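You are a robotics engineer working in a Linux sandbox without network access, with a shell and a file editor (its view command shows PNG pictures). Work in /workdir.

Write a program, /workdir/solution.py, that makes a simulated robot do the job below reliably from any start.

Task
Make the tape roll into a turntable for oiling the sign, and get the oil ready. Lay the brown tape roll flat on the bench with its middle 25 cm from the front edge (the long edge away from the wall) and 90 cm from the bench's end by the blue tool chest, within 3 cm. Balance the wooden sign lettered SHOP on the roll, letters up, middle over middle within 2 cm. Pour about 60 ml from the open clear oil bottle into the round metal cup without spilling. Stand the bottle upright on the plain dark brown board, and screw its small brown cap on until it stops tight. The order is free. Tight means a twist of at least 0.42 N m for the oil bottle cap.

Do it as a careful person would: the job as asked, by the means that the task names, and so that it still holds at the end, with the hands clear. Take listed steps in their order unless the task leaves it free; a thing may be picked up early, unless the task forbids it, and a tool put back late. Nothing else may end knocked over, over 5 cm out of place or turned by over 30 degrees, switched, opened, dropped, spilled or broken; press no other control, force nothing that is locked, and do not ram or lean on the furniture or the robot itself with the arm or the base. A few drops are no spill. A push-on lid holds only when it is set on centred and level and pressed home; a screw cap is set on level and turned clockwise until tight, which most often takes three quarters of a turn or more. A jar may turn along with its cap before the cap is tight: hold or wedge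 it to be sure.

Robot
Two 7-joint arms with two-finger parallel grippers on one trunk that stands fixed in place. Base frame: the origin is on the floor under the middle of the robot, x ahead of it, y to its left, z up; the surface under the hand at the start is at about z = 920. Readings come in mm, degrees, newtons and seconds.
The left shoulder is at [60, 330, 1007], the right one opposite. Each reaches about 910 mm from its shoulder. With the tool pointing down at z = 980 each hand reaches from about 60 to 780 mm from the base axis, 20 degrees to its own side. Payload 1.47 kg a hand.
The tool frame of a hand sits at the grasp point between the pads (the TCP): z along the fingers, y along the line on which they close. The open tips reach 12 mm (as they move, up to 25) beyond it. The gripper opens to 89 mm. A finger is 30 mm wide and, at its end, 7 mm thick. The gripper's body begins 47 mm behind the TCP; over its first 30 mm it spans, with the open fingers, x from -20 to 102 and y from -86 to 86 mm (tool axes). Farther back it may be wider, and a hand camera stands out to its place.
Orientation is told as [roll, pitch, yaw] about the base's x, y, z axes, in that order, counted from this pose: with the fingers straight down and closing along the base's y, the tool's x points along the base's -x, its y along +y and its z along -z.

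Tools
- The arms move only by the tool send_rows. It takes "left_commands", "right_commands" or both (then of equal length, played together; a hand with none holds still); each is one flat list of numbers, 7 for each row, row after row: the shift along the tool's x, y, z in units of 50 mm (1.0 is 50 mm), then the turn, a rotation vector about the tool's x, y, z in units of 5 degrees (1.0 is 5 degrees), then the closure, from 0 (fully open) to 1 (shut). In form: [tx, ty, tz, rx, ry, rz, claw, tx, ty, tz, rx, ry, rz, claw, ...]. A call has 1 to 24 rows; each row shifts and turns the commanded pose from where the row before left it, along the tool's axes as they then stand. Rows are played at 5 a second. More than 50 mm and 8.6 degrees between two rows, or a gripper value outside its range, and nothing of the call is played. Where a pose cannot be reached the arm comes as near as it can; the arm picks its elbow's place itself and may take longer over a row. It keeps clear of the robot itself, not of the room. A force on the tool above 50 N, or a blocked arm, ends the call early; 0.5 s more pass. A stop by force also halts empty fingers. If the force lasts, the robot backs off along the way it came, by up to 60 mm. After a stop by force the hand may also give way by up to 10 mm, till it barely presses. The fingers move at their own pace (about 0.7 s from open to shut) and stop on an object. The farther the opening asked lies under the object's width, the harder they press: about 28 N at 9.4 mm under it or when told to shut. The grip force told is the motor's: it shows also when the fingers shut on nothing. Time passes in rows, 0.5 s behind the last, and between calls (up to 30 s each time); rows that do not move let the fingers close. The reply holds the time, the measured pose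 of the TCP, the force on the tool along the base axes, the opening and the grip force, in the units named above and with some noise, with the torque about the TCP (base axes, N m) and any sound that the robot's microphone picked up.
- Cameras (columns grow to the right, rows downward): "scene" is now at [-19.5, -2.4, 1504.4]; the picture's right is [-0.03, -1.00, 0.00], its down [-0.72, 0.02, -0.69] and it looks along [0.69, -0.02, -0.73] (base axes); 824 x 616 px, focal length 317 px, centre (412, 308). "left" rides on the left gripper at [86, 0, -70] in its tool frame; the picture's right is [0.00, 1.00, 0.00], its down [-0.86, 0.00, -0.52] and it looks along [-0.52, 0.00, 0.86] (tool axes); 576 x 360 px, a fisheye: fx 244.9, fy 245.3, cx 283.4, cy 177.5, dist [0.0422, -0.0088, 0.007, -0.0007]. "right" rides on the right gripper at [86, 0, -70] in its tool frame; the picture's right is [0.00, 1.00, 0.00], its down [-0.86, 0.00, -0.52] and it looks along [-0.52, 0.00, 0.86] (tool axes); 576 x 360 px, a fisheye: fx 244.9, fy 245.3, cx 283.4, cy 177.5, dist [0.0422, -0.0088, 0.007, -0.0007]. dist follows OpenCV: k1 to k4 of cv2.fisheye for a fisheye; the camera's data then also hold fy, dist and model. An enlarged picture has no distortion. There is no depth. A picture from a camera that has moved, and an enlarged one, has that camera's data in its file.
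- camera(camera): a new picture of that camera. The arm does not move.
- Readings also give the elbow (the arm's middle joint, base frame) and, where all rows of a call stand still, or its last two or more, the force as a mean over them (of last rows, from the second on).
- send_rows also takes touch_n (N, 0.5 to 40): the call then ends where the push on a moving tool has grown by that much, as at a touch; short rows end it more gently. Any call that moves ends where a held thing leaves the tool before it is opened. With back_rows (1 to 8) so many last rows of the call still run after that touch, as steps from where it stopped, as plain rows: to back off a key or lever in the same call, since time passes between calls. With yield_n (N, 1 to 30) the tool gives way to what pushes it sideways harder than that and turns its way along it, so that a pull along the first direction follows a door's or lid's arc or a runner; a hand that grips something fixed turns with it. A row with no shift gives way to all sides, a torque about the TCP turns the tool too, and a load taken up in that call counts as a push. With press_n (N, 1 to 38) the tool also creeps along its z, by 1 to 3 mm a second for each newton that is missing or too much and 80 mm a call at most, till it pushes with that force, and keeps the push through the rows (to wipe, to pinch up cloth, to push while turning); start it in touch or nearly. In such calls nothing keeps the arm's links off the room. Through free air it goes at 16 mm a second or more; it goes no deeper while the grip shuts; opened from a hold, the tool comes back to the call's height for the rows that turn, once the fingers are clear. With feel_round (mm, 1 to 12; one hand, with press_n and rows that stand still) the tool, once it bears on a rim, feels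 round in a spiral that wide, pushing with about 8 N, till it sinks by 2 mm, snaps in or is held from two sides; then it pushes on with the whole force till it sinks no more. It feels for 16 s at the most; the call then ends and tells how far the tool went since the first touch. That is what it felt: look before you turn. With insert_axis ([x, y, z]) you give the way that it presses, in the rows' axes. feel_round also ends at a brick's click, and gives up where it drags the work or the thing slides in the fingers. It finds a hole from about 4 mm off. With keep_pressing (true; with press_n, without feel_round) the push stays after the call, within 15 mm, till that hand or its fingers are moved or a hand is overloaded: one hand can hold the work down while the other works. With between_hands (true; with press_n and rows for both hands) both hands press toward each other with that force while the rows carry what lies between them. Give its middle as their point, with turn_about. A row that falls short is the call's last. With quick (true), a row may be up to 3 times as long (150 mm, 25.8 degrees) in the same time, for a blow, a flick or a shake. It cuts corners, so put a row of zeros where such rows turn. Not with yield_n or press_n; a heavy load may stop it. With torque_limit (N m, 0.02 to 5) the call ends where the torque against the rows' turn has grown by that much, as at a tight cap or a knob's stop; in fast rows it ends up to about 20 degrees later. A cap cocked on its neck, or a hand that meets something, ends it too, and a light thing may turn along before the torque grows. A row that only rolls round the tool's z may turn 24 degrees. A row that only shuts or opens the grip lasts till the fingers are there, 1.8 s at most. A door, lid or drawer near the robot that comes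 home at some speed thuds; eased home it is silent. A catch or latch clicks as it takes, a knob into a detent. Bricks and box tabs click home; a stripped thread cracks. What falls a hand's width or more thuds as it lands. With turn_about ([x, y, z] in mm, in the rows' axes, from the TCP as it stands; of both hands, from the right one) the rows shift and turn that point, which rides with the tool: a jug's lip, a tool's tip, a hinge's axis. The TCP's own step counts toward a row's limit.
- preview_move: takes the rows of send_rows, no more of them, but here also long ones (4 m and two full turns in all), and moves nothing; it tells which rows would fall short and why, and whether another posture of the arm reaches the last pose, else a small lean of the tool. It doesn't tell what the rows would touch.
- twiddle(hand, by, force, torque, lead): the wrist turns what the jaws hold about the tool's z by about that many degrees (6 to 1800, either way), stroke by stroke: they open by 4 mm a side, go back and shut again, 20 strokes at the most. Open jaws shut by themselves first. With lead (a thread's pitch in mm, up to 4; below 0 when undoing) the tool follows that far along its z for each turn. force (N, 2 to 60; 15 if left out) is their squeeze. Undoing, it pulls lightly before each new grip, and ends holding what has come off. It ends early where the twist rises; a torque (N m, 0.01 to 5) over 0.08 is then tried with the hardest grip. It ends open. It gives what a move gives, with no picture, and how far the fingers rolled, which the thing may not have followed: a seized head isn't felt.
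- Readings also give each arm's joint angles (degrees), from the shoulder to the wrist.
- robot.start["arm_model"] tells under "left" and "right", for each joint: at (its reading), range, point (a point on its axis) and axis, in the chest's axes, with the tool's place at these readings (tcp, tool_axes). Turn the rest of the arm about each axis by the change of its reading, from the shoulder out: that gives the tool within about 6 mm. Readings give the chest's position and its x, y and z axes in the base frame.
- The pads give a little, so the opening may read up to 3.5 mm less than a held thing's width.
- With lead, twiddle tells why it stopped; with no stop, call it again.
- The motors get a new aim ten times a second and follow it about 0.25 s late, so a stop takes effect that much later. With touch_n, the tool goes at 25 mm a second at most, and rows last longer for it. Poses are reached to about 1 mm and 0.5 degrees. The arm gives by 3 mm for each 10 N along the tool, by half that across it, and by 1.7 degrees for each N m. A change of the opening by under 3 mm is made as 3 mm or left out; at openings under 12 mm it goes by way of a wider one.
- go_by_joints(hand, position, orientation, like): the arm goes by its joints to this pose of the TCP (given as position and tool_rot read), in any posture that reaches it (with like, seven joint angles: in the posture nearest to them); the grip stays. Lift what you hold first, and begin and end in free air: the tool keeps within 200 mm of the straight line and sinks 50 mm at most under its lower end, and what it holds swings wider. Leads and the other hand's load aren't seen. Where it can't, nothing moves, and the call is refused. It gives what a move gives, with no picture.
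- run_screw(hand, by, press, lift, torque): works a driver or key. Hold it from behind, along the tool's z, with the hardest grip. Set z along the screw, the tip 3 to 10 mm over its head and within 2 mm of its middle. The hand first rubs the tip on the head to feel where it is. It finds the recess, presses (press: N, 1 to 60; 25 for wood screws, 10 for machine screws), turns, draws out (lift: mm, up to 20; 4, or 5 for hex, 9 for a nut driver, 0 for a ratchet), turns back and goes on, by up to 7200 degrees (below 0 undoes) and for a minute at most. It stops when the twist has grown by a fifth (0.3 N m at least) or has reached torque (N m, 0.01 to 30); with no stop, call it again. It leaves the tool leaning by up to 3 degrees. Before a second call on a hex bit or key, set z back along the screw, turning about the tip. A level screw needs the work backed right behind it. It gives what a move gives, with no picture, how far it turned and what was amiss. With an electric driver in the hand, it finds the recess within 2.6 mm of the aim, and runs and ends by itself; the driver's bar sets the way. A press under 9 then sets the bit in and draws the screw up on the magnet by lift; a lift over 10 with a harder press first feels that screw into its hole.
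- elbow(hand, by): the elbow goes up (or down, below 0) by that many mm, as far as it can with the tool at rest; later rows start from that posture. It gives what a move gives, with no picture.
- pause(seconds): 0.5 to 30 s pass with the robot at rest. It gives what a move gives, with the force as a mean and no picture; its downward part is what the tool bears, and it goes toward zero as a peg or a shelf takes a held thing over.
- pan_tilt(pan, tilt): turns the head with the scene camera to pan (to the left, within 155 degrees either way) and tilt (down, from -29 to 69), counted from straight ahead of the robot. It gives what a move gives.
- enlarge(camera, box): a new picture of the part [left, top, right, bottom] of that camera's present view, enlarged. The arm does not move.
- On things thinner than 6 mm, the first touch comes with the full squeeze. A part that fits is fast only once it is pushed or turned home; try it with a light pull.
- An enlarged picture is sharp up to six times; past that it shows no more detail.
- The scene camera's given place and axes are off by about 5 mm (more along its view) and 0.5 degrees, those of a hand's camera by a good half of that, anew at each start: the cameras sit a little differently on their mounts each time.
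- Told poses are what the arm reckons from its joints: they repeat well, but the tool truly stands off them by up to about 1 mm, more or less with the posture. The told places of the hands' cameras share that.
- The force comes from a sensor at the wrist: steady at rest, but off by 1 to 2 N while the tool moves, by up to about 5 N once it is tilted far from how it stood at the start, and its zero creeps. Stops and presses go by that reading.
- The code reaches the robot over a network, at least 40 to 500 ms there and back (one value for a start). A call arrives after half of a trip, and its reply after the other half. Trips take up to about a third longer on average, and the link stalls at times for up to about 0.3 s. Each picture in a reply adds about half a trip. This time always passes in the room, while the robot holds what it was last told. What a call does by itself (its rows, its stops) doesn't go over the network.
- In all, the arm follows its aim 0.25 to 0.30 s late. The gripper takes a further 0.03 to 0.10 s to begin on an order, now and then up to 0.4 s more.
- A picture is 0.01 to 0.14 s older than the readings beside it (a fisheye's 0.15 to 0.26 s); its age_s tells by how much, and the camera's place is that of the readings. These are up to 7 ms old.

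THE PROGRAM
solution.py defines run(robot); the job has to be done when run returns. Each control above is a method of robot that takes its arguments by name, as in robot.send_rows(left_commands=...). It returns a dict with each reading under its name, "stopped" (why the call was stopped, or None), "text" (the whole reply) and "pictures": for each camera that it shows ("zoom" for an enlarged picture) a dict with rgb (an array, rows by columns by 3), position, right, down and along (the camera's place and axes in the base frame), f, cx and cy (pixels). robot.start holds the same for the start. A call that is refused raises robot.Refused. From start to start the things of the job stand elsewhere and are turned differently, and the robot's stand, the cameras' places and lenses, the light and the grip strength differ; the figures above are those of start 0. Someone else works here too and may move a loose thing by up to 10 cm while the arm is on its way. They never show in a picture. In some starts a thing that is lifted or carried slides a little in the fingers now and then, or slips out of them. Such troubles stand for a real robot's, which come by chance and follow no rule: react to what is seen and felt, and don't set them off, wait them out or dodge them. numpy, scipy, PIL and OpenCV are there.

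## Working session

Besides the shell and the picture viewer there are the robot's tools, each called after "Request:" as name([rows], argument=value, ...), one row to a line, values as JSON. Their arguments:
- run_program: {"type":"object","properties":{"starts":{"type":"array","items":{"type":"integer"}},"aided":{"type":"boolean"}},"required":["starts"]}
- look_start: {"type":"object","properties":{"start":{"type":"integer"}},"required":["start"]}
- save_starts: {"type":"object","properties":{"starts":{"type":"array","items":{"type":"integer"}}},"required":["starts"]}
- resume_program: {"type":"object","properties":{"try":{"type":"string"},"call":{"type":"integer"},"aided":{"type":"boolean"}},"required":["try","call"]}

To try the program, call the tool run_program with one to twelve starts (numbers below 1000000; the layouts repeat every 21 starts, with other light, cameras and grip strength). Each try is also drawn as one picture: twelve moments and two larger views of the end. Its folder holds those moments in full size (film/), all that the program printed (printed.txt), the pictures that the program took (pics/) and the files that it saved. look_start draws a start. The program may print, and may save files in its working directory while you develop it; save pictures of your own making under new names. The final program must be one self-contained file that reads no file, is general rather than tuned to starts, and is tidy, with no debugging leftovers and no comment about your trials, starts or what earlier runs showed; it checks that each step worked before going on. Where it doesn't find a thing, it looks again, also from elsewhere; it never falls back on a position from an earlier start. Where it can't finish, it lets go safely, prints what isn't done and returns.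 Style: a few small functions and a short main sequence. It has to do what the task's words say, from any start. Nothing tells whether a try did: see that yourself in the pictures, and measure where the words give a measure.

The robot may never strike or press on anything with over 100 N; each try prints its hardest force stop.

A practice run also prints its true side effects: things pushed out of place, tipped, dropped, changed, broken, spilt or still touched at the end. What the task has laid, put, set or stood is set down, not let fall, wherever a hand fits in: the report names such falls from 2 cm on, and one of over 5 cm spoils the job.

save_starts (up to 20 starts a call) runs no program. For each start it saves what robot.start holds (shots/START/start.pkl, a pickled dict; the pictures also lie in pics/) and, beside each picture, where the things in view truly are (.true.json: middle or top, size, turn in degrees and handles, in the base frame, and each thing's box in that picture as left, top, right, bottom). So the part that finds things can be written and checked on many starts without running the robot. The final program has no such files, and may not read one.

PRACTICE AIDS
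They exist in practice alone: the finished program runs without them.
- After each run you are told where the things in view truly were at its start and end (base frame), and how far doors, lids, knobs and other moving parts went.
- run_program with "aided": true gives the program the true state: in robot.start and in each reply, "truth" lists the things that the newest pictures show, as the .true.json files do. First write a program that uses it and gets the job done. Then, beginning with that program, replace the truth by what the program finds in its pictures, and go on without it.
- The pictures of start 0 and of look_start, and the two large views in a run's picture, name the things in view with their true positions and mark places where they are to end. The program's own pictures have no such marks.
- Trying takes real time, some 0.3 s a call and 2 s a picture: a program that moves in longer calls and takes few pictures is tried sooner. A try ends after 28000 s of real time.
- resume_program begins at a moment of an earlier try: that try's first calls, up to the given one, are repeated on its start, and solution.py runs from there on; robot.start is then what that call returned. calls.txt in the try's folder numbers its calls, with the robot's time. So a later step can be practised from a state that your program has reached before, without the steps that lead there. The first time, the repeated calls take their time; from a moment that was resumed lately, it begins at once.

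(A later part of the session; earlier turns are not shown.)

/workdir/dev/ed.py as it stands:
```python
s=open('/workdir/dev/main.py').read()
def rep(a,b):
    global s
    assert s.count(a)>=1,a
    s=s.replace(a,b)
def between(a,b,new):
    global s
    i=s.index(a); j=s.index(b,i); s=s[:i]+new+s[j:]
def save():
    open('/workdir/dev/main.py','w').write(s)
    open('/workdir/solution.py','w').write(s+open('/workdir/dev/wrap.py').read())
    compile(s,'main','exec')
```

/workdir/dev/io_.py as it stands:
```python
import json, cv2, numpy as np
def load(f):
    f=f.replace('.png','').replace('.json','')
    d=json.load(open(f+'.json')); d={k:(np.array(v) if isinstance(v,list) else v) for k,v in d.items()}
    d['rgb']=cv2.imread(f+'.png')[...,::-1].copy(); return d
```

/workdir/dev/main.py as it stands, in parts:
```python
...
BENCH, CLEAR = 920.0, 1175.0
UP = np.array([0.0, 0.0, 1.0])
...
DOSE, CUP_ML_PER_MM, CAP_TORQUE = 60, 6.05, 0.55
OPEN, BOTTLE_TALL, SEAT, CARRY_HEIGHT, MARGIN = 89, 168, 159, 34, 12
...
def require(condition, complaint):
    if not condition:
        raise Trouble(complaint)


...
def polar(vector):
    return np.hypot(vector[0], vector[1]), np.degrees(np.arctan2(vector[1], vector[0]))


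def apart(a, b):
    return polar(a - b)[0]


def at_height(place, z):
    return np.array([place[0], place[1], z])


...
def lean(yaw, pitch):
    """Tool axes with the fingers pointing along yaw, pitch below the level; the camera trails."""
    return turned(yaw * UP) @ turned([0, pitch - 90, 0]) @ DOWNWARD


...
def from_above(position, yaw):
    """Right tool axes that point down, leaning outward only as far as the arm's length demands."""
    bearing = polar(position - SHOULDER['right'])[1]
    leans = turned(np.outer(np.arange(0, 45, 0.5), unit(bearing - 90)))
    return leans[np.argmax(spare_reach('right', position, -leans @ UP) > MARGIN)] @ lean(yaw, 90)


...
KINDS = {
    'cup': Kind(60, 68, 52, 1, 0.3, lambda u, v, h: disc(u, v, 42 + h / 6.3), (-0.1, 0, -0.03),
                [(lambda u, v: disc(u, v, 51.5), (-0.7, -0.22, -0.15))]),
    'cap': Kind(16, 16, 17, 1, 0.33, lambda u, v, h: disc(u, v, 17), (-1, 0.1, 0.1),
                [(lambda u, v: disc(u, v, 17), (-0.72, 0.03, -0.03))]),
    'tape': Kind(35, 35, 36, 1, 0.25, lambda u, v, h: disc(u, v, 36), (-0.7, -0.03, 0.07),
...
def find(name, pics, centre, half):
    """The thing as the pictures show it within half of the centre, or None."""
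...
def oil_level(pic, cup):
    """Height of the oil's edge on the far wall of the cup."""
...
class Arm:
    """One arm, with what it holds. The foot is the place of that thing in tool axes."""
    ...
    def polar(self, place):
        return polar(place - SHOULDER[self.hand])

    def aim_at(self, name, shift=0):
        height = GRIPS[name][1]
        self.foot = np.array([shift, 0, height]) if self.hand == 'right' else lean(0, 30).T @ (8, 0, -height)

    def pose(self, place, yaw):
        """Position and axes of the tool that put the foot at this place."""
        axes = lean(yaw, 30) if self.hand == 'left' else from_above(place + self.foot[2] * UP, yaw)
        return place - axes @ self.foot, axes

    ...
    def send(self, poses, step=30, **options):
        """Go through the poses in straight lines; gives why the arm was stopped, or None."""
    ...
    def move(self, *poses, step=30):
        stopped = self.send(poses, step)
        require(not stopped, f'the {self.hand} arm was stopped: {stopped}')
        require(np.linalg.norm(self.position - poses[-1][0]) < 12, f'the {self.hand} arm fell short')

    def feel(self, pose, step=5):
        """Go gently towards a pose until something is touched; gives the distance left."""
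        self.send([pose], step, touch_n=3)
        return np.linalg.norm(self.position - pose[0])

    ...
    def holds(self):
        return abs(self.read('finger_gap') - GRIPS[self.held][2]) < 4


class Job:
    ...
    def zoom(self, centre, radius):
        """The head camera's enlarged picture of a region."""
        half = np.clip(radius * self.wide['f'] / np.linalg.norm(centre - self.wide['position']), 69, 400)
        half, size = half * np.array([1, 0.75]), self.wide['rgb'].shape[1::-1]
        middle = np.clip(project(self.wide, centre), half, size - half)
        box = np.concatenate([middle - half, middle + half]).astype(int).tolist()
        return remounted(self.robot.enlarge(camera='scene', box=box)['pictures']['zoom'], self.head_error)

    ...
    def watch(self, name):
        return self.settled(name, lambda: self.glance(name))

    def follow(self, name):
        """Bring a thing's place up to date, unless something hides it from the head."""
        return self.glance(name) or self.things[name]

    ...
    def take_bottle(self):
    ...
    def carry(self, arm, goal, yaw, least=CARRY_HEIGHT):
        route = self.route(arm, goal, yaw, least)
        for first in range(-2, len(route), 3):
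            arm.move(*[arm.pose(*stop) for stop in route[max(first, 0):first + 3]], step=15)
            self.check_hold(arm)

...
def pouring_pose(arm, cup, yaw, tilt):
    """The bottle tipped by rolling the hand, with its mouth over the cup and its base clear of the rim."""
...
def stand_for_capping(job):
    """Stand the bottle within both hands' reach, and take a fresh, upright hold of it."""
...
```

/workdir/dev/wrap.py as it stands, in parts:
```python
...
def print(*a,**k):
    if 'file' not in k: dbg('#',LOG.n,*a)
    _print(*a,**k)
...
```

```bash
cd /workdir; sed -n 420,760p dev/main.py
```

```text
            for _ in range(count):
                rows.append([*(axes.T @ (goal - position) / count / 50), *(turn / count / 5), 1 - self.opening / OPEN])
                axes = axes @ turned(turn / count)
            position = goal
        for first in range(0, len(rows), 24):
            commands = np.ravel(rows[first:first + 24]).tolist()
            self.reply = self.robot.send_rows(**{f'{self.hand}_commands': commands}, **options)
            if self.reply['stopped']:
                return self.reply['stopped']
        return None

    def move(self, *poses, step=30):
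        stopped = self.send(poses, step)
        require(not stopped, f'the {self.hand} arm was stopped: {stopped}')
        require(np.linalg.norm(self.position - poses[-1][0]) < 12, f'the {self.hand} arm fell short')

    def feel(self, pose, step=5):
        """Go gently towards a pose until something is touched; gives the distance left."""
        self.send([pose], step, touch_n=3)
        return np.linalg.norm(self.position - pose[0])

    def grip(self, opening):
        self.opening = opening
        self.send([(self.position, self.axes)])

    def swing(self, position, yaw, pitch=90):
        """Go by the joints through free air, into an elbow-up posture."""
        bearing, sense = self.polar(position)[1], 1 if self.hand == 'right' else -1
        axes = from_above(position, yaw) if self.hand == 'right' else lean(yaw, pitch)
        like = [sense * bearing, 0, 0, 90, 0, 90, sense * ((bearing - yaw) % 360 - 180)]
        if pitch < 90:
            like = [-bearing - 25, 0, 0, 120, 60, 70, 60]
        orientation = Rotation.from_matrix(axes @ DOWNWARD).as_euler('xyz', degrees=True)
        self.reply = self.robot.go_by_joints(hand=self.hand, position=[float(v) for v in position],
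                                             orientation=orientation.tolist(), like=[float(v) for v in like])
        require(not self.reply['stopped'], f'the {self.hand} arm was stopped: {self.reply["stopped"]}')

    def travel(self, position, yaw):
        """Take the right hand, pointing down, over everything to a position."""
        if apart(self.position, position) > 25 or abs(yaw - self.yaw) > 10:
            self.rise()
            self.swing(at_height(position, CLEAR), yaw)
        self.move(*[(p, from_above(p, yaw)) for p in np.linspace(self.position, position, 4)[1:]], step=40)

    def rise(self):
        """Withdraw the empty hand upwards from whatever it is near."""
        yaw, place = self.yaw, self.place
        if self.position[2] > CLEAR - 10:
            return
        if self.hand == 'left':
            self.send(self.approach(place, yaw)[-2::-1])
        else:
            top = at_height(self.position, CLEAR)
            self.send([self.pose(place + 40 * UP, yaw), (top, from_above(top, yaw))])
        require(self.position[2] > CLEAR - 10, f'the {self.hand} hand did not come clear')

    def park(self):
        self.rise()
        spot, yaw, pitch = ((420, 520, 1230), -70, 30) if self.hand == 'left' else ((300, -560, 1230), -130, 90)
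        if np.linalg.norm(self.position - spot) > 10:
            self.swing(np.array(spot), yaw, pitch)

    def picture(self):
        return self.robot.camera(camera=self.hand)['pictures'][self.hand]

    def bands(self):
        return bottle_bands(self.picture(), self.place, self.yaw)

    def holds(self):
        return abs(self.read('finger_gap') - GRIPS[self.held][2]) < 4


class Job:
    """What is known of the bench, and the moves that the steps are made of."""

    def __init__(self, robot):
        self.robot, self.left, self.right = robot, Arm(robot, 'left'), Arm(robot, 'right')
        self.things, self.bottle, self.blocked = {}, 'bottle', []
        self.head_error, self.hand_error = np.zeros(6), np.zeros(3)
        self.wide = self.goal = self.front = self.first_level = self.bands = self.unloaded = None

    # Looking

    def zoom(self, centre, radius):
        """The head camera's enlarged picture of a region."""
        half = np.clip(radius * self.wide['f'] / np.linalg.norm(centre - self.wide['position']), 69, 400)
        half, size = half * np.array([1, 0.75]), self.wide['rgb'].shape[1::-1]
        middle = np.clip(project(self.wide, centre), half, size - half)
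        box = np.concatenate([middle - half, middle + half]).astype(int).tolist()
        return remounted(self.robot.enlarge(camera='scene', box=box)['pictures']['zoom'], self.head_error)

    def views(self):
        """The empty hands' pictures of the bench from above."""
        pics = []
        for arm in (self.right, self.left):
            for x, y, yaw in VIEWPOINTS[arm.hand]:
                arm.swing(np.array([x, y, 1230]), yaw)
                pics.append(arm.picture())
            arm.park()
        return pics

    def uncovered(self, pic, name):
        """For the low board, a picture without what the taller things and the left hand hide."""
        if name != 'board':
            return pic
        arm, things = self.left, {tall: self.things[tall] for tall in ('cup', self.bottle) if tall in self.things}
        if not arm.held:
            return covered(pic, things)
        return covered(pic, {**things, arm.held: Thing(arm.place)}, [arm.position + hand_outline(60) @ arm.axes.T])

    def note(self, name, pics, centre=WORK_MIDDLE, half=WORK_HALF):
        """Look for a thing in some pictures, and keep its place if it is seen."""
        found = find(name, [self.uncovered(pic, name) for pic in pics], centre, half)
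        if found:
            self.things[name] = found
        return found

    def glance(self, name):
        """Look for a thing round its last place with the head camera."""
        place = self.known(name).place
        return self.note(name, [self.zoom(place + KINDS[name].top * 0.7 * UP, KINDS[name].radius + 140)], place, 120)

    def survey(self):
        """Look for the loose things with the head camera; gives those that it doesn't show."""
        names = [self.bottle, 'cup', 'board', 'tape', 'sign'] + ['cap'] * (self.bottle == 'bottle')
        names = [name for name in names if name not in (self.left.held, self.right.held)]
        missing = [name for name in names if not (name in self.things and self.glance(name))]
        pics = [self.zoom(WORK_MIDDLE + (-40, side, 40), 360) for side in (280, -220) if missing]
        return [name for name in missing if not self.note(name, pics)]

    def search(self):
        """Survey the bench, and look with the hands for what the head doesn't see."""
        missing = self.survey()
        rings = {name: self.things[name] for name in ('tape', 'cup') if name not in missing}
        for pic in self.views() if missing else []:
            missing = [name for name in missing if not self.note(name, [covered(pic, rings)])]

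    def known(self, name):
        require(name in self.things, f'the {name} was not found')
        return self.things[name]

    def know_bottle_as(self, name):
        self.things[name] = self.things.pop(self.bottle)
        self.bottle = self.left.held = name

    def others(self, *names):
        things = {name: thing for name, thing in self.things.items() if name not in names}
        if self.left.held and self.left.held not in names:
            things['left hand'] = Thing(self.left.place, self.left.yaw)
        return things

    def settled(self, name, look):
        """Look again and again until a thing is where it was seen last."""
        for _ in range(6):
            last, found = self.known(name), look() or look()
            require(found, f'the {name} was not seen')
            self.things[name] = found
            if apart(found.place, last.place) < 2.5:
                return found
        raise Trouble(f'the {name} does not come to rest')

    def watch(self, name):
        return self.settled(name, lambda: self.glance(name))

    def follow(self, name):
        """Bring a thing's place up to date, unless something hides it from the head."""
        return self.glance(name) or self.things[name]

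    def look_down(self, name, yaw, half=120):
        """Look at a thing with the right hand, from a set height straight above it."""
        place = self.known(name).place
        self.right.travel(place + (KINDS[name].top + 75) * UP, yaw)
        found = find(name, [self.right.picture()], place, half)
        return found and found._replace(place=found.place - self.right.axes @ self.hand_error)

    def sight(self, name):
        return self.settled(name, lambda: self.look_down(name, self.grasp_yaw(name)))

    # Choosing where there is room

    def top_yaw(self, thing, options, opening, things, liked):
        """The room and yaw of the right hand's best grasp of a thing from above."""
        place, bearing = thing.place, self.right.polar(thing.place)[1]
        yaws = bearing - (bearing - np.array(options)) % 360
        yaws = yaws[abs(bearing - 180 - yaws) < 145]
        points = np.array([self.right.points(place, yaw, opening) for yaw in yaws])
        free = room(place + (points - place) @ turned(thing.tilt).T, things)
        best = np.argmax(np.minimum(free, 25) - 0.04 * abs(yaws - liked))
        return free[best], yaws[best]

    def grasp_pose(self, name):
        """The pose by which a thing is taken: a leaning sign counts as level where the wrist can't lean with it."""
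        thing = self.known(name)
        if spare_reach('right', thing.place + 60 * UP, -turned(thing.tilt) @ UP) > 0:
            return thing
        return Thing(thing.place - 37.5 * abs(np.radians(thing.tilt @ unit(thing.yaw))) * UP, thing.yaw)

    def grasp_yaw(self, name):
        """Aim the right hand at a thing, at the sign off its middle if need be; gives the yaw that has room."""
        arm, thing, grasps = self.right, self.grasp_pose(name), []
        options = (thing.yaw, thing.yaw + 180) if name == 'sign' else np.arange(0, 360, 10)
        for shift in range(-75, 76, 15) if name == 'sign' else [0]:
            arm.aim_at(name, shift)
            grasps.append((*self.top_yaw(thing, options, GRIPS[name][0], self.others(name), arm.yaw), shift))
        free, yaw, shift = max(grasps, key=lambda grasp: min(grasp[0], 4) - 0.05 * abs(grasp[2]))
        require(free > -3, f'there is no room for the hand at the {name}')
        arm.aim_at(name, shift)
        return yaw

    def side_yaw(self, place, things):
        """The room and yaw of the left hand's best grasp from the side at a place."""
        distance, bearing = self.left.polar(place)
        liked = bearing - np.interp(distance, (300, 500, 650, 800, 850), (105, 75, 60, 42, 35))
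        yaws = liked + np.linspace(-1, 1, 17) * np.interp(distance, (500, 850), (32, 6))
        starts = [self.left.approach(place, yaw)[0] for yaw in yaws]
        free = np.minimum(room(np.array([self.left.swept(place, yaw) for yaw in yaws]), things),
                          [3 * spare_reach('left', position, axes[:, 2]) for position, axes in starts])
        tried = sum(30 * (abs(yaws - yaw) < 12) for yaw in self.blocked)
        best = np.argmax(np.minimum(free, 20) - 0.1 * abs(yaws - liked) - tried)
        return free[best], yaws[best]

    def capping_spot(self):
        """Place and yaw at which the left hand can hold the bottle while the right fetches the cap."""
        things, cap = self.others('bottle'), self.known('cap')
        self.right.aim_at('cap')
        spots = []
        for place in grid((self.front + 165, 20, BENCH), (100, 160), 20).reshape(-1, 3):
            standing = room(body('bottle', Thing(place)), things)
            if standing < MARGIN or self.right.polar(place)[0] > 570:
                continue
            beside, yaw = self.side_yaw(place, things)
            around = {**self.others('bottle', 'cap'), 'bottle': Thing(place), 'left hand': Thing(place, yaw)}
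            fetching = self.top_yaw(cap, np.arange(0, 360, 20), GRIPS['cap'][0], around, -150)[0]
            ease = min(standing, 30) + 2 * min(beside, 12) + 2 * min(fetching, 20)
            spots.append((ease - 0.04 * apart(place, WORK_MIDDLE - (100, -50, 0)), place, yaw))
        require(spots, 'there is no free spot for capping')
        return max(spots, key=lambda spot: spot[0])[1:]

    def free_spot(self, arm):
        """A place close by, rather towards the middle, where the held thing can be set on the bare bench."""
        here, things = at_height(arm.place, BENCH), self.others(arm.held)
        places = np.vstack([here, *grid((self.front + 140, here[1], BENCH), (80, 280), 20)])
        free = room(np.array([arm.swept(place, arm.yaw) for place in places]), things)
        way = np.linalg.norm(places - here, axis=1) + 0.7 * abs(places[:, 1])
        return places[np.argmax(30 * np.minimum(free, MARGIN) - way)]

    # Handling

    def close_on(self, arm, name):
        unloaded = arm.read('ft_force')[2]
        arm.grip(0)
        arm.held, arm.load = name, (body(name, self.things[name]) - arm.position) @ arm.axes
        require(arm.holds(), f'the fingers did not close on the {name}')
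        if arm is self.left:
            self.bands, self.unloaded = arm.bands(), unloaded

    def take_bottle(self):
        arm = self.left
        if arm.held:
            return
        arm.aim_at(self.bottle)
        aim = place = self.follow(self.bottle).place
        yaw = self.side_yaw(aim, self.others(self.bottle))[1]
        arm.swing(arm.approach(place, yaw)[0][0], yaw, 30)
        for stage in (1, 2, 3):
            if arm.feel(arm.approach(place, yaw)[stage]) > 5:
                self.blocked.append(yaw)
                raise Trouble('the hand met something on its way to the bottle')
            place = self.follow(self.bottle).place
            require(apart(place, aim) < MARGIN, 'the bottle has been moved')
        self.close_on(arm, self.bottle)

    def pick(self, name):
        arm = self.right
        arm.grip(GRIPS[name][0])
        thing = self.sight(name)
        aim, yaw = self.grasp_pose(name), self.grasp_yaw(name)
        arm.travel(thing.place + (KINDS[name].top + 75) * UP, yaw)
        axes = turned(aim.tilt) @ arm.pose(aim.place, yaw)[1]
        position = aim.place - axes @ arm.foot
        arm.move(arm.pose(thing.place + 60 * UP, yaw), (position - 30 * axes[:, 2], axes))
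        require(arm.feel((position, axes)) < 5, f'the fingers came down on something at the {name}')
        slope = (thing.tilt - aim.tilt) @ unit(thing.yaw)
        if abs(slope) > 20:
            arm.feel(arm.pose(aim.place + np.sign(slope) * 45 * unit(thing.yaw - 90), yaw))
            raise Trouble(f'the {name} leaned too steeply for a grip, and has been pushed off its support')
        seen = refine(KINDS[name], [arm.picture()], thing, 100 if name == 'sign' else 40, 4.5)
        require(seen.score < 0.2 or apart(seen.place, thing.place) < 18, f'the {name} has been moved')
        self.close_on(arm, name)

    def check_hold(self, arm):
        """Make sure that a carried thing is still in the fingers, and the bottle at its height in them."""
        require(arm.holds(), f'the {arm.held} slipped out')
        if arm is self.left:
            sunk = cv2.matchTemplate(arm.bands(), self.bands[42:], cv2.TM_CCORR_NORMED)[::-1].argmax()
            if sunk > 9 or arm.read('ft_force')[2] > self.unloaded + 0.7:
                arm.foot = arm.foot - arm.axes.T @ UP * sunk
                raise Trouble(f'the {arm.held} slid in the fingers')

    def route(self, arm, goal, yaw, least):
        """Places and yaws that take the held thing to above a goal, as low as the things between allow."""
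        start, things = at_height(arm.place, BENCH), self.others(arm.held)
        way, routes = at_height(goal, BENCH) - start, []
        t = np.linspace(0, 1, int(max(polar(way)[0] / 18, abs(yaw - arm.yaw) / 7)) + 3)
        yaws = arm.yaw + t * (yaw - arm.yaw)
        for bow in (0, 50, -50, 100, -100):
            places = start + np.outer(t, way) + np.outer(bow * np.sin(np.pi * t), unit(polar(way)[1] + 90))
            if bow and (places[:, 0].min() < self.front + 45 or places[:, 0].max() > max(start[0], goal[0]) + 20):
                continue
            points = np.array([arm.points(p + least * UP, y, GRIPS[arm.held][2]) for p, y in zip(places, yaws)])
            lifts = least + maximum_filter1d(lift_over(points, things).clip(0), 3)
            routes.append((lifts.max() + lifts.mean() + 0.1 * abs(bow), places + np.outer(lifts, UP)))
        return list(zip(min(routes, key=lambda route: route[0])[1], yaws))

    def carry(self, arm, goal, yaw, least=CARRY_HEIGHT):
        route = self.route(arm, goal, yaw, least)
        for first in range(-2, len(route), 3):
            arm.move(*[arm.pose(*stop) for stop in route[max(first, 0):first + 3]], step=15)
            self.check_hold(arm)

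    def set_down(self, arm, place, yaw):
        """Lower the held thing until it bears on what is under it, and open the hand."""
        arm.move(arm.pose(at_height(place, arm.place[2]), yaw))
        for _ in range(2):
            if arm.place[2] > place[2] + 3 and arm.holds():
                arm.feel(arm.pose(place - 14 * UP, yaw), step=3)
        require(arm.holds(), f'the {arm.held} slipped')
        require(-10 < arm.place[2] - place[2] < 15, f'the {arm.held} did not come to rest where it should')
        self.release(arm, place)

    def release(self, arm, place):
        name, arm.held = arm.held, None
        self.things[name] = Thing(place, arm.yaw)
        arm.grip(GRIPS[name][0])
        arm.foot = arm.axes.T @ (place - arm.position)

    def let_go(self, arm):
        """Put down whatever is in the fingers on a level place, and withdraw the hand."""
        if arm.held:
            arm.reply = self.robot.pause(seconds=1)
        if arm.held and arm.read('finger_gap') > 15:
```

```bash
cd /workdir; sed -n 760,1023p dev/main.py
```

```text
        if arm.held and arm.read('finger_gap') > 15:
            if arm is self.left and not arm.holds():
                arm.foot = arm.axes.T @ (at_height(arm.place, min(arm.place[2], BENCH)) - arm.position)
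            spot = self.free_spot(arm)
            if apart(spot, arm.place) > 1:
                route = self.route(arm, spot, arm.yaw, max(CARRY_HEIGHT, arm.place[2] - BENCH))
                arm.send([arm.pose(*stop) for stop in route], step=15)
            arm.feel(arm.pose(at_height(arm.place, BENCH - 30), arm.yaw))
            self.release(arm, at_height(arm.place, BENCH))
        elif arm.held:
            self.things[arm.held], arm.held = Thing(at_height(arm.place, BENCH), arm.yaw), None
        arm.rise()
        arm.grip(OPEN)
        arm.park()


# The steps

def measure_bench(job):
    """Find the bench's edges, and from them the place for the tape roll."""
    job.left.swing(np.array([520, 560, 1230]), 110)
    job.right.swing(np.array([430, -170, 1230]), -180)
    at_end, in_middle = job.left.picture(), job.right.picture()
    front = np.vstack([edge_points(pic, grid((290, y, BENCH), (170, 110), 2)[:, ::4].swapaxes(0, 1))
                       for pic, y in ((at_end, 560), (in_middle, -170))])
    require(np.ptp(front[:, 1]) > 600 if len(front) > 30 else False, 'the front edge of the bench was not found')
    slope, job.front = siegelslopes(front[:, 0], front[:, 1])
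    along = np.array([slope, 1, 0]) / np.hypot(slope, 1)
    end = edge_points(at_end, grid((job.front + 130, 780, BENCH), (100, 200), 2)[::4, ::-1])
    require(len(end) > 12, 'the end of the bench was not found')
    on_front = np.array([job.front, 0, BENCH])
    job.goal = on_front + (np.median((end - on_front) @ along) - FROM_END) * along + FROM_FRONT * np.cross(along, UP)
    job.left.park()
    job.right.park()


def find_things(job):
    """Find the things, and true the head camera by where the hands' cameras see them."""
    job.head_error, job.things, pairs = np.zeros(6), {}, []
    job.survey()
    for pic in job.views():
        for name, far in job.things.items():
            close = name != 'sign' and find(name, [pic], far.place, 50)
            if close:
                pairs.append(np.array([far.place, close.place]) + KINDS[name].top * UP)
    require(len(pairs) > 4, 'the hands do not see what the head sees')
    job.head_error = mounting_error(job.wide, *np.swapaxes(pairs, 0, 1))
    job.search()


def pouring_pose(arm, cup, yaw, tilt):
    """The bottle tipped by rolling the hand, with its mouth over the cup and its base clear of the rim."""
    angle, upright = np.radians(tilt), lean(yaw, 30)
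    axes = upright @ turned(np.degrees(np.arccos((np.cos(angle) - 0.25) / 0.75)) * UP)
    axis = upright.T @ UP
    height = BOTTLE_TALL * np.cos(angle) + 31 * np.sin(angle) + np.interp(tilt, (35, 55), (90, 58))
    mouth = cup + max(115, height) * UP - 10 * at_height(axes @ axis, 0)
    return mouth - axes @ (arm.foot + BOTTLE_TALL * axis), axes


def pour_oil(job):
    """Tip the bottle bit by bit, watching the oil rise in the cup, and slow the flow towards the end."""
    arm = job.left
    job.take_bottle()
    cup = job.follow('cup').place
    distance, bearing = arm.polar(cup)
    yaw = bearing - np.interp(distance, (300, 500, 650), (90, 70, 55))
    job.carry(arm, cup, yaw)
    tilt, flow = 54, 0

    def poured():
        level = oil_level(job.zoom(cup + 40 * UP, 0), cup)
        job.first_level = job.first_level or level
        return (level - job.first_level) * CUP_ML_PER_MM

    try:
        arm.move(*[pouring_pose(arm, cup, yaw, t) for t in np.linspace(0, tilt, 12)], step=20)
        cup = job.watch('cup').place
        amount = poured()
        while amount + 0.3 * flow < DOSE - 1:
            if flow < np.clip((DOSE - amount) / 6, 1.2, 5):
                tilt += 2 if amount < 2 else np.clip((DOSE - amount) / 25, 0.6, 1.2)
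            require(tilt < 105 and arm.holds(), 'no more oil comes from the bottle')
            before, then = amount, arm.reply['time']
            arm.move(pouring_pose(arm, cup, yaw, tilt))
            amount = poured()
            flow = (amount - before) / (arm.reply['time'] - then)
        tilt -= 14
        arm.move(pouring_pose(arm, cup, yaw, tilt))
        arm.reply = job.robot.pause(seconds=1.5)
        amount = poured()
    finally:
        arm.send([pouring_pose(arm, cup, yaw, t) for t in np.linspace(tilt, 0, 14)[1:]], step=20)
    require(amount > DOSE - 8, 'too little oil is in the cup')
    return f'{amount:.0f} ml'


def stand_for_capping(job):
    """Stand the bottle within both hands' reach, and take a fresh, upright hold of it."""
    arm = job.left
    job.take_bottle()
    job.survey()
    place, yaw = job.capping_spot()
    if np.linalg.norm(arm.place - place) < 15 and abs(arm.yaw - yaw) < 15:
        return
    job.carry(arm, place, yaw)
    job.set_down(arm, place, yaw)
    arm.aim_at('bottle')
    arm.feel(arm.pose(place, yaw))
    job.close_on(arm, 'bottle')


def find_neck(job, yaw):
    """Look at the neck with the hand turned both ways, which also tells its camera's own error."""
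    job.hand_error = np.zeros(3)
    views = [job.look_down('bottle', turn, 25) for turn in (yaw - 180, yaw)]
    require(all(views), 'the neck of the bottle was not seen')
    job.hand_error = job.right.axes.T @ (views[1].place - views[0].place) / 2
    return (views[0].place + views[1].place) / 2


def touch_down(arm, place, yaw):
    """Lower the cap from just above a place until it touches; gives the height reached."""
    arm.move(arm.pose(place, yaw))
    arm.feel(arm.pose(place - 36 * UP, yaw), step=2)
    require(arm.holds(), 'the cap slipped out')
    return arm.place[2]


def put_cap_on(job):
    """Set the cap on the neck. A touch on the rim comes first, as the cap may have slid in the fingers."""
    arm = job.right
    stand_for_capping(job)
    yaw = arm.polar(job.left.place)[1] - 90
    arm.grip(GRIPS['cap'][0])
    seat = find_neck(job, yaw) + SEAT * UP
    job.pick('cap')
    job.carry(arm, seat, yaw, least=BOTTLE_TALL + 22)
    rim = touch_down(arm, seat + 24 * UP + 10 * unit(yaw + 90), yaw)
    arm.move(arm.pose(arm.place + 5 * UP, yaw))
    if touch_down(arm, at_height(seat, rim + 5), yaw) > rim - 6:
        arm.send([(arm.position, arm.axes)], press_n=8, feel_round=6)
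    require(arm.holds() and 6 < rim - arm.place[2] < 16, 'the cap did not go onto the neck')
    job.release(arm, at_height(arm.place, seat[2]))
    del job.things['cap']
    job.know_bottle_as('capped bottle')


def reach_for_cap(job):
    """Bring the right hand's open fingers beside the cap on the held bottle."""
    arm, name = job.right, 'capped bottle'
    arm.aim_at('cap')
    if apart(arm.position, job.left.place) > 15:
        arm.grip(GRIPS['cap'][0])
        job.settled(name, lambda: job.look_down(name, arm.polar(job.left.place)[1] - 90))
        arm.move(arm.pose(job.known(name).place + 190 * UP, arm.yaw))
    require(arm.feel(arm.pose(at_height(arm.place, BENCH + SEAT), arm.yaw)) < 4, 'the fingers came down on the cap')


def check_cap(job):
    """Tell the cap from the bare neck by its width."""
    arm = job.right
    reach_for_cap(job)
    arm.grip(0)
    width = arm.read('finger_gap')
    arm.grip(GRIPS['cap'][0])
    if width < GRIPS['cap'][2] - 3:
        job.know_bottle_as('bottle')
        raise Trouble('the cap has come off the neck')


def screw_cap_on(job):
    arm = job.right
    if job.bottle == 'bottle':
        put_cap_on(job)
    job.take_bottle()
    reach_for_cap(job)
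    turning = arm.reply = job.robot.twiddle(hand='right', by=720, force=20, torque=CAP_TORQUE, lead=3)
    check_cap(job)
    require('rose to the torque' in turning['text'], 'the cap did not become tight')
    if abs(float(re.search(r'rolled: *(\S+)', turning['text']).group(1))) < 120:
        arm.reply = job.robot.twiddle(hand='right', by=-200, force=30, lead=-3)
        raise Trouble('the cap stopped too early, and has been turned back')
    arm.park()


def stand_on_board(job):
    arm = job.left
    job.take_bottle()
    for _ in range(3):
        board = job.follow('board')
        if apart(arm.place, board.place) < MARGIN:
            break
        yaw = job.side_yaw(board.place + 18 * UP, job.others('capped bottle', 'board'))[1]
        job.carry(arm, board.place, yaw, least=CARRY_HEIGHT + 6)
    job.set_down(arm, board.place + KINDS['board'].tall * UP, arm.yaw)
    arm.park()
    stood = job.watch('capped bottle')
    require(gaps(stood.place, 'board', job.follow('board'))[0] < -30, 'the bottle is not wholly on the board')


def put(job, place):
    """Set what the right hand holds down at a place, and see where it came to lie."""
    arm, name = job.right, job.right.held
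    free, yaw = job.top_yaw(Thing(place), np.arange(0, 360, 10), OPEN, job.others(name, 'tape'), arm.yaw)
    require(free > 0, f'there is no room for the {name}')
    job.carry(arm, place, yaw)
    job.set_down(arm, place, yaw)
    arm.move(arm.pose(place + 50 * UP, yaw))
    return job.sight(name)


def lay_tape(job):
    job.survey()
    job.pick('tape')
    require(apart(put(job, job.goal).place, job.goal) < 12, 'the tape roll is not at its place')


def balance_sign(job):
    if apart(job.known('tape').place, job.goal) > 18:
        lay_tape(job)
    job.pick('sign')
    tape = job.follow('tape')
    require(apart(tape.place, job.goal) <= 18, 'the tape roll has left its place')
    top = tape.place + KINDS['tape'].tall * UP
    sign = put(job, top)
    require(np.linalg.norm(sign.place - top) < 11 and not sign.tilt.any(), 'the sign does not lie level on the roll')


def attempt(job, step):
    """Do a step; after trouble, free the hands, look the bench over and try again."""
    for count in range(ATTEMPTS):
        try:
            if count and step not in (measure_bench, find_things):
                job.search()
            result = step(job)
            print(step.__name__, 'done', result or '')
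            return True
        except (Trouble, job.robot.Refused) as trouble:
            print(f'{step.__name__}: {trouble}')
            free_hands(job)
    return False


def free_hands(job):
    for arm in (job.right, job.left):
        try:
            job.let_go(arm)
        except (Trouble, job.robot.Refused) as trouble:
            print(f'freeing the {arm.hand} hand: {trouble}')


def run(robot):
    job = Job(robot)
    robot.pan_tilt(pan=0, tilt=48)
    job.wide = robot.camera(camera='scene')['pictures']['scene']
    ready = attempt(job, measure_bench) and attempt(job, find_things)
    undone = []
    for steps in ([pour_oil, screw_cap_on, stand_on_board], [lay_tape, balance_sign]):
        while ready and steps and attempt(job, steps[0]):
            steps.pop(0)
        undone += [step.__name__.replace('_', ' ') for step in steps]
    free_hands(job)
    print('Not done: ' + ', '.join(undone) if undone else 'The job is done.')
```

```bash
cd /workdir; ls runs | tail -20; cat runs/033_start72/printed.txt; wc -l runs/033_start72/calls.txt; tail -90 runs/033_start72/calls.txt | cut -c1-220
```

```text
033_start72
033_start73
033_start74
033_start75
033_start76
033_start77
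033_start78
033_start79
033_start80
033_start81
034_start18
034_start21
034_start46
034_start48
034_start51
034_start56
034_start71
034_start74
035_start76
036_start76
measure_bench done 
find_things done 
pour_oil done 58 ml
screw_cap_on done 
stand_on_board done 
lay_tape done 
balance_sign: the fingers did not close on the sign
freeing the right hand: the right hand did not come clear
balance_sign done 
The job is done.
293 runs/033_start72/calls.txt
204 279.2 s send_rows
205 279.2 s camera
206 279.4 s enlarge
207 281.3 s send_rows
208 283.9 s send_rows
209 285.1 s send_rows
210 287.7 s send_rows
211 289.7 s go_by_joints
212 289.8 s enlarge
213 298.0 s enlarge
214 305.8 s enlarge
215 306.9 s enlarge
216 314.8 s enlarge
217 315.3 s enlarge
218 316.4 s enlarge
219 316.9 s enlarge
220 320.1 s send_rows
221 322.2 s go_by_joints
222 324.0 s send_rows
223 324.1 s camera
224 325.6 s send_rows
225 326.8 s send_rows
226 328.8 s send_rows
227 328.9 s camera
228 330.8 s send_rows
229 332.0 s send_rows
230 333.8 s send_rows
231 335.6 s send_rows
232 337.4 s send_rows
233 339.2 s send_rows
234 340.0 s send_rows
235 343.4 s send_rows
236 344.4 s send_rows
237 345.6 s send_rows
238 346.8 s send_rows
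239 346.9 s camera
240 348.0 s send_rows
241 350.5 s send_rows
242 353.0 s go_by_joints
243 354.8 s send_rows
244 354.9 s camera
245 377.6 s send_rows
246 377.7 s camera
247 380.6 s send_rows
248 380.6 s camera
249 383.4 s send_rows
250 384.6 s send_rows
251 386.4 s send_rows
252 386.4 s camera
253 388.8 s send_rows
254 390.4 s pause
255 392.6 s send_rows
256 393.4 s send_rows
257 393.5 s enlarge
258 400.9 s enlarge
259 401.3 s enlarge
260 402.4 s enlarge
261 402.9 s enlarge
262 406.1 s send_rows
263 408.8 s go_by_joints
264 410.9 s send_rows
265 412.8 s go_by_joints
266 414.8 s send_rows
267 414.9 s camera
268 417.5 s send_rows
269 417.6 s camera
270 420.3 s send_rows
271 421.6 s send_rows
272 423.4 s send_rows
273 423.5 s camera
274 425.5 s send_rows
275 425.6 s enlarge
276 427.2 s send_rows
277 428.4 s send_rows
278 430.2 s send_rows
279 432.0 s send_rows
280 433.8 s send_rows
281 434.6 s send_rows
282 436.6 s send_rows
283 437.7 s send_rows
284 438.7 s send_rows
285 439.9 s send_rows
286 441.1 s send_rows
287 441.2 s camera
288 444.0 s send_rows
289 444.1 s camera
290 447.3 s send_rows
291 448.1 s send_rows
292 450.2 s go_by_joints
293 451.0 s send_rows
```

```bash
cd /workdir; ls runs/033_start72/ runs/033_start72/pics | head -30; ls runs/033_start72/pics | tail -30; cat dev/picmap.py; cat dev/mont.py; cd dev; python picmap.py 033_start72 240 275
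```

```text
runs/033_start72/:
calls.txt
film
film.png
pics
printed.txt
solution.py

runs/033_start72/pics:
000_left.json
000_left.png
000_right.json
000_right.png
000_scene.json
000_scene.png
002_scene.json
002_scene.png
006_left.json
006_left.png
007_right.json
007_right.png
011_zoom.json
011_zoom.png
012_zoom.json
012_zoom.png
016_right.json
016_right.png
018_right.json
018_right.png
022_zoom.json
277_right.json
277_right.png
280_right.json
280_right.png
282_right.json
282_right.png
286_right.json
286_right.png
291_zoom.json
291_zoom.png
292_zoom.json
292_zoom.png
294_zoom.json
294_zoom.png
295_zoom.json
295_zoom.png
296_zoom.json
296_zoom.png
302_right.json
302_right.png
304_right.json
304_right.png
309_right.json
309_right.png
311_zoom.json
311_zoom.png
323_right.json
323_right.png
325_right.json
325_right.png
import sys,glob; sys.path.insert(0,'/workdir/dev')
from io_ import load
def picmap(run):
    run='/workdir/runs/'+run
    calls=[l.split() for l in open(run+'/calls.txt') if l[:1].isdigit()]
    enl=[int(c[0]) for c in calls if c[3]=='enlarge']; cam=[int(c[0]) for c in calls if c[3]=='camera']
    zs=sorted(glob.glob(run+'/pics/*_zoom.png'))
    ps=[f for f in sorted(glob.glob(run+'/pics/*.png')) if 'zoom' not in f and '/000_' not in f]
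    assert len(enl)==len(zs) and len(cam)==len(ps)
    return {**dict(zip(enl,zs)),**dict(zip(cam,ps))},calls
if __name__=='__main__':
    Z,calls=picmap(sys.argv[1]); a,b=int(sys.argv[2]),int(sys.argv[3]); t=0
    for c in calls:
        n=int(c[0])
        if a<=n<=b: print(f"{n}:{Z[n].split('/')[-1][:5] if n in Z else c[3][:2]+'%.0f'%(float(c[1])-t)}",end=' ')
        t=float(c[1])
    print()
import sys, cv2, numpy as np
def mont(files, out, cols=2, w=824):
    ims=[]
    for f in files:
        im = cv2.imread(f) if isinstance(f,str) else f
        im = cv2.resize(im,(w,int(round(im.shape[0]*w/im.shape[1]))),interpolation=cv2.INTER_AREA)
        if isinstance(f,str): cv2.putText(im,f.split('/')[-1],(4,14),0,0.45,(0,255,255),1)
        ims.append(im)
    rows=[]
    for i in range(0,len(ims),cols):
        g=ims[i:i+cols]; h=max(x.shape[0] for x in g)
        g=[np.pad(x,((0,h-x.shape[0]),(0,0),(0,0))) for x in g]
        while len(g)<cols: g.append(np.zeros_like(g[0]))
        rows.append(np.hstack(g))
    cv2.imwrite(out,np.vstack(rows))
if __name__=='__main__':
    mont(sys.argv[4:], sys.argv[1], int(sys.argv[2]), int(sys.argv[3]))
240:se1 241:se2 242:go2 243:se2 244:277_r 245:se23 246:280_r 247:se3 248:282_r 249:se3 250:se1 251:se2 252:286_r 253:se2 254:pa2 255:se2 256:se1 257:291_z 258:292_z 259:294_z 260:295_z 261:296_z 262:se3 263:go3 264:se2 265:go2 266:se2 267:302_r 268:se3 269:304_r 270:se3 271:se1 272:se2 273:309_r 274:se2 275:311_z 
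```

```bash
cd /workdir/runs/033_start72/pics; python ../../../dev/mont.py /tmp/m.png 3 560 277_right.png 280_right.png 282_right.png 286_right.png 291_zoom.png 302_right.png; for f in 277 280 282 286 302; do python -c "
import json;d=json.load(open('${f}_right.json'));print(d['position'],d['along'])"; done
```

```text
[721.8, -69.5, 1085.5] [0.1023, -0.4926, -0.8642]
[725.9, -68.6, 1093.4] [0.1286, -0.4838, -0.8657]
[723.9, -67.0, 1095.5] [0.1174, -0.4845, -0.8669]
[728.0, -65.2, 1022.5] [0.0368, -0.5092, -0.8599]
[741.8, -70.2, 1084.6] [0.2032, -0.4725, -0.8576]
```

View /tmp/m.png

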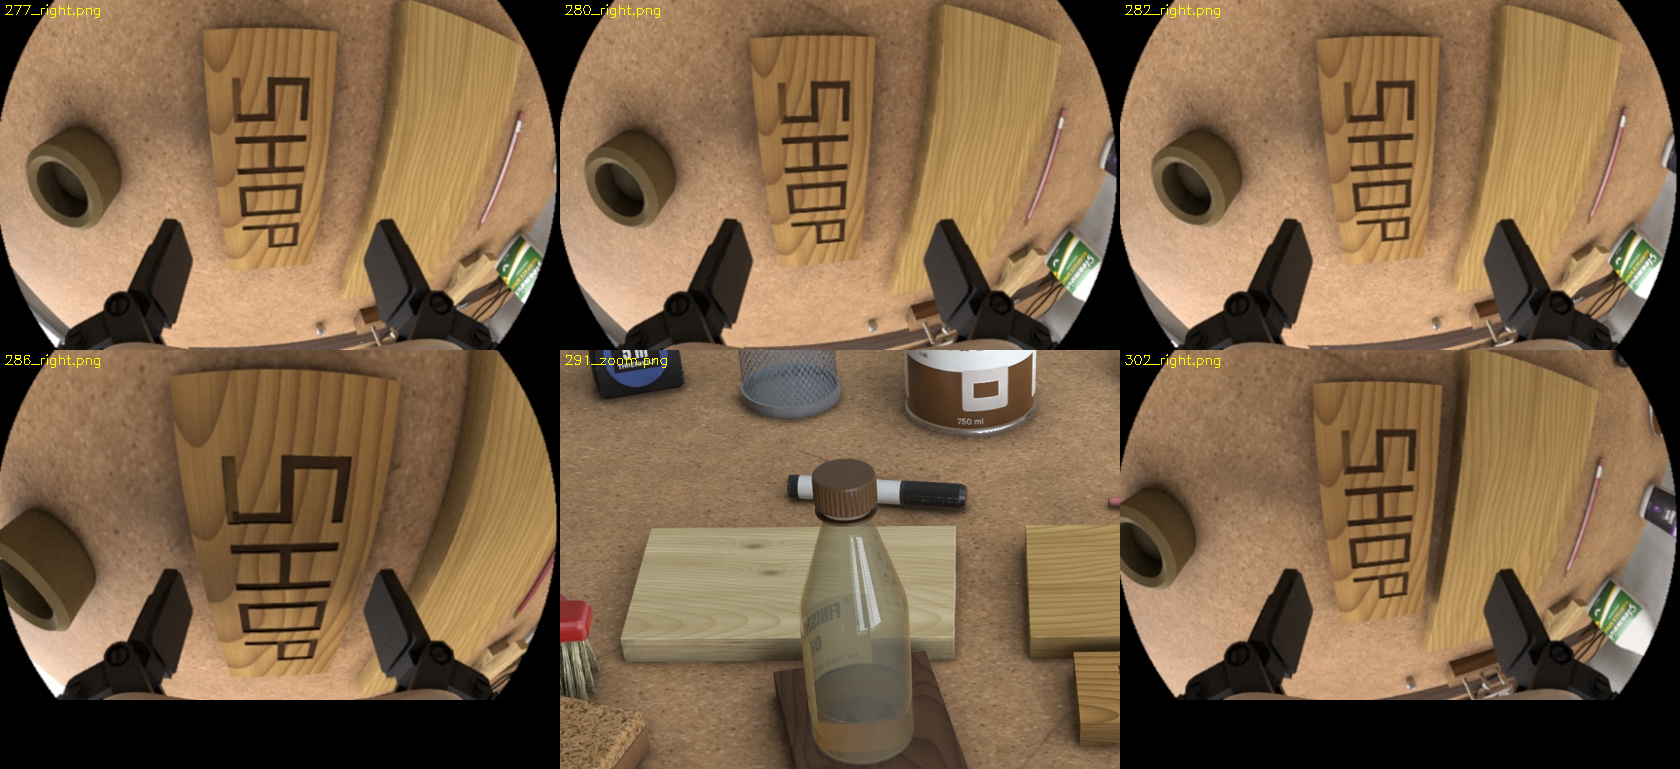

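```bash
cd /workdir/dev; cat io_.py; cat > t9.py <<'E'
import time, numpy as np
from io_ import load
import main as M
np.set_printoptions(precision=1,suppress=True)
for n in (277,280,282,286,302,304):
    p=load(f'/workdir/runs/033_start72/pics/{n}_right.png')
    t=time.time(); f=M.find('sign',[p],np.array([734,-154,920.]),120)
    print(n,f,round(time.time()-t,1))
E
python t9.py; diff <(sed -n '/^def run/,$p' ../runs/033_start72/solution.py) <(sed -n '/^def run/,$p' main.py) | head
```

```text
import json, cv2, numpy as np
def load(f):
    f=f.replace('.png','').replace('.json','')
    d=json.load(open(f+'.json')); d={k:(np.array(v) if isinstance(v,list) else v) for k,v in d.items()}
    d['rgb']=cv2.imread(f+'.png')[...,::-1].copy(); return d
277 Thing(place=array([ 738.8, -152.6,  929.8]), yaw=np.float64(270.0), score=np.float32(0.42388058), tilt=array([ -0., -14.,   0.])) 15.5
280 Thing(place=array([ 734.1, -158. ,  920. ]), yaw=np.float64(270.0), score=np.float32(0.3991583), tilt=array([0., 0., 0.])) 1.2
282 Thing(place=array([ 734.5, -156.5,  920. ]), yaw=np.float64(270.0), score=np.float32(0.41387254), tilt=array([0., 0., 0.])) 1.2
286 None 21.1
302 Thing(place=array([ 765.1, -155.4,  920. ]), yaw=np.float64(270.0), score=np.float32(0.4214245), tilt=array([0., 0., 0.])) 1.0
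304 Thing(place=array([ 766.5, -156. ,  920. ]), yaw=np.float64(270.0), score=np.float32(0.39086837), tilt=array([0., 0., 0.])) 1.0
```

```bash
cd /workdir/dev; cp main.py main_036.py; python - <<'E'
from ed import *
rep("""        require(seen.score < 0.2 or apart(seen.place, thing.place) < 18, f'the {name} has been moved')""",
"""        require(seen.score < KINDS[name].sure or apart(seen.place, thing.place) < 18, f'the {name} has been moved')""")
rep("""    require(arm.feel(arm.pose(at_height(arm.place, BENCH + SEAT), arm.yaw)) < 4, 'the fingers came down on the cap')
""","""    beside = arm.pose(at_height(arm.place, BENCH + SEAT), arm.yaw)
    require(arm.feel(beside) < 4 or arm.feel(beside) < 4, 'the fingers came down on the cap')
""")
between("def pour_oil(job):","def stand_for_capping(job):",'''def bottle_tilt(arm):
    return np.degrees(np.arccos(min(1, UP @ arm.axes @ lean(0, 30).T @ UP)))


def poured(job, cup):
    """How far the oil has risen since the first look into the cup, in ml."""
    level = oil_level(job.zoom(cup + 40 * UP, 0), cup)
    job.first_level = job.first_level or level
    return (level - job.first_level) * CUP_ML_PER_MM


def trickle(job, cup, yaw):
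    """Tip the bottle bit by bit, watching the oil rise and slowing the flow towards the end; gives the amount."""
    arm = job.left
    tilt, amount, flow = bottle_tilt(arm), poured(job, cup), 0
    while amount + 0.3 * flow < DOSE - 1:
        if flow < np.clip((DOSE - amount) / 6, 1.2, 5):
            tilt += 2 if amount < 2 else np.clip((DOSE - amount) / 25, 0.6, 1.2)
        require(tilt < 105 and arm.holds(), 'no more oil comes from the bottle')
        before, then = amount, arm.reply['time']
        arm.move(pouring_pose(arm, cup, yaw, tilt))
        amount = poured(job, cup)
        flow = (amount - before) / (arm.reply['time'] - then)
    arm.move(pouring_pose(arm, cup, yaw, tilt - 14))
    arm.reply = job.robot.pause(seconds=1.5)
    return poured(job, cup)


def pour_oil(job):
    arm = job.left
    job.take_bottle()
    cup = job.follow('cup').place
    distance, bearing = arm.polar(cup)
    yaw = bearing - np.interp(distance, (300, 500, 650), (90, 70, 55))
    job.carry(arm, cup, yaw)
    try:
        arm.move(*[pouring_pose(arm, cup, yaw, t) for t in np.linspace(0, 54, 12)], step=20)
        cup = job.watch('cup').place
        amount = trickle(job, cup, yaw)
        if amount < DOSE - 5:
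            amount = trickle(job, cup, yaw)
    finally:
        arm.send([pouring_pose(arm, cup, yaw, t) for t in np.linspace(bottle_tilt(arm), 0, 14)[1:]], step=20)
    require(amount > DOSE - 8, 'too little oil is in the cup')
    return f'{amount:.0f} ml'


''')
save()
E
python - <<'E'
import sys; sys.path.insert(0,'/workdir/dev')
import main as M, numpy as np
class A: pass
a=A(); a.foot=np.array([1.,2,3])
for t in (0,10,54,80,100):
    a.axes=M.pouring_pose(a,np.array([500,0,920.]),-60,t)[1]; print(t,M.bottle_tilt(a))
E
cat main.py > ../solution.py; cat >> ../solution.py <<'E'

def run(robot):
    print(robot.start['text'][:1500])
    arm=Arm(robot,'right')
    r=robot.pause(seconds=1); arm.reply=r; print(r['text'][:1500])
    robot.camera(camera='right')
    arm.aim_at('sign',0); arm.opening=0
    print(arm.yaw, arm.place)
    top = at_height(arm.position, CLEAR)
    arm.send([arm.pose(arm.place + 40 * UP, arm.yaw), (top, from_above(top, arm.yaw))])
    print(arm.reply['text'][:1500])
E
```

```text
0 0.0
10 9.999999999999975
54 53.999999999999986
80 79.99999999999997
100 99.99999999999999
```

Request:
resume_program(try="033_start72", call=251, aided=true)

```text
start 72: the program ran to its end; ended at 391 s after 3 calls; force stops 0; side effects: none; picture: runs/037_start72/film.png
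truly, at the start (base frame, mm): tape roll middle [401.0, -223.0, 937.0], turned -179.0 degrees; bench wing top top [820.0, 130.0, 920.0], turned -90.0 degrees; engraved shop sign middle [734.0, -154.0, 929.0], turned -90.0 degrees; finishing oil bottle middle [550.0, 252.0, 1004.0], turned 145.0 degrees; oil cup middle [409.0, 332.0, 950.0], turned -8.0 degrees; walnut blank middle [721.0, 70.0, 929.0], turned 13.0 degrees; oil bottle cap middle [450.0, -60.0, 928.0], turned -90.0 degrees
truly, at the end (base frame, mm): tape roll middle [582.0, -146.0, 937.0], turned -179.0 degrees; bench wing top top [820.0, 130.0, 920.0], turned -90.0 degrees; engraved shop sign middle [735.0, -154.0, 929.0], turned -90.0 degrees; finishing oil bottle middle [714.0, 74.0, 1022.0], turned 150.0 degrees; oil cup middle [409.0, 332.0, 950.0], turned -8.0 degrees; walnut blank middle [721.0, 70.0, 929.0], turned 13.0 degrees; oil bottle cap middle [714.0, 74.0, 1101.0], turned -86.0 degrees; oak sign board middle [890.0, -180.0, 929.0], turned -90.0 degrees; rubber stamp middle [650.0, 475.0, 959.0], turned -78.0 degrees; spare collet middle [810.0, -430.0, 929.0], turned -90.0 degrees; pencil middle [1025.0, -180.0, 924.0], turned -84.0 degrees; straight router bit middle [890.0, -425.0, 955.0], turned -90.0 degrees; v groove router bit middle [920.0, -425.0, 953.0], turned -90.0 degrees; job card middle [660.0, 620.0, 920.0], turned -97.0 degrees; maple plaque middle [890.0, 130.0, 929.0], turned -90.0 degrees; cutter block middle [920.0, -425.0, 934.0], turned 0.0 degrees
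time: 386.4
left_position: [420.1, 520.4, 1230.4]
left_tool_rot: [-0.2, -60.1, -69.9]
left_ft_force: [-0.7, -0.1, -0.7]
left_torque: [-0.06, -0.11, 0.1]
left_finger_gap: 88.8
left_grip_force: 0.0
left_joint angles: [-88.9, 6.1, 34.2, 84.4, 51.8, 120.1, 71.4]
left_elbow: [90.9, 403.9, 1293.8]
right_position: [731.5, -151.5, 951.7]
right_tool_rot: [2.5, 0.6, -90.1]
right_ft_force: [-0.3, 0.3, 0.2]
right_torque: [-0.03, -0.07, 0.01]
right_finger_gap: 88.8
right_grip_force: 0.1
right_joint angles: [14.1, 50.3, 2.0, 45.7, -1.7, 81.4, -74.3]
right_elbow: [311.0, -265.0, 1154.1]
right joints allow a turn about the tool's z of: [260.0, -110.0]
chest position: [0.2, -0.1, 1007.0]
chest axes: [[1.0, 0.0, 0.0], [0.0, 1.0, 0.0], [0.0, 0.0, 1.0]]
head pan, tilt: [0.0, 48.0]
time: 387.9
left_position: [420.1, 520.4, 1230.4]
left_tool_rot: [-0.2, -60.1, -69.9]
left_ft_force: [-0.5, -0.1, -0.7]
left_mean force: [-0.62, -0.15, -0.69]
left_torque: [-0.06, -0.1, 0.08]
left_finger_gap: 88.8
left_grip_force: 0.1
left_joint angles: [-88.9, 6.1, 34.2, 84.4, 51.8, 120.1, 71.4]
left_elbow: [90.9, 403.9, 1293.8]
right_position: [731.5, -151.4, 951.7]
right_tool_rot: [2.5, 0.6, -90.1]
right_ft_force: [-0.4, 0.2, -0.1]
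right_mean force: [-0.42, 0.25, -0.04]
right_torque: [0.0, -0.09, 0.01]
right_finger_gap: 88.8
right_grip_force: 0.1
right_joint angles: [14.1, 50.3, 2.0, 45.7, -1.6, 81.4, -74.3]
right_elbow: [311.0, -265.0, 1154.1]
chest position: [0.2, -0.1, 1007.0]
chest axes: [[1.0, 0.0, 0.0], [0.0, 1.0, 0.0], [0.0, 0.0, 1.0]]
head pan, tilt: [0.0, 48.0]
-90.12619608512657 [ 732.41638918 -151.1819009   930.72113769]
time: 390.5
left_position: [420.2, 520.4, 1230.4]
left_tool_rot: [-0.2, -60.1, -69.9]
left_ft_force: [-0.4, -0.1, -0.7]
left_torque: [-0.05, -0.09, 0.08]
left_finger_gap: 88.8
left_grip_force: 0.1
left_joint angles: [-88.9, 6.1, 34.2, 84.4, 51.8, 120.1, 71.4]
left_elbow: [90.9, 403.9, 1293.8]
right_position: [731.9, -151.2, 1175.0]
right_tool_rot: [23.8, 6.1, -88.8]
right_ft_force: [-0.3, 0.4, 0.0]
right_torque: [-0.04, -0.09, -0.01]
right_finger_gap: 0.0
right_grip_force: 22.8
right_joint angles: [13.4, 32.8, 3.1, 45.9, -2.1, 76.8, -74.2]
right_elbow: [257.0, -280.0, 1225.0]
right joints allow a turn about the tool's z of: [260.0, -100.0]
chest position: [0.3, -0.0, 1007.0]
chest axes: [[1.0, 0.0, -0.0001], [0.0, 1.0, -0.0001], [0.0001, 0.0001, 1.0]]
head pan, tilt: [0.0, 48.0]
```

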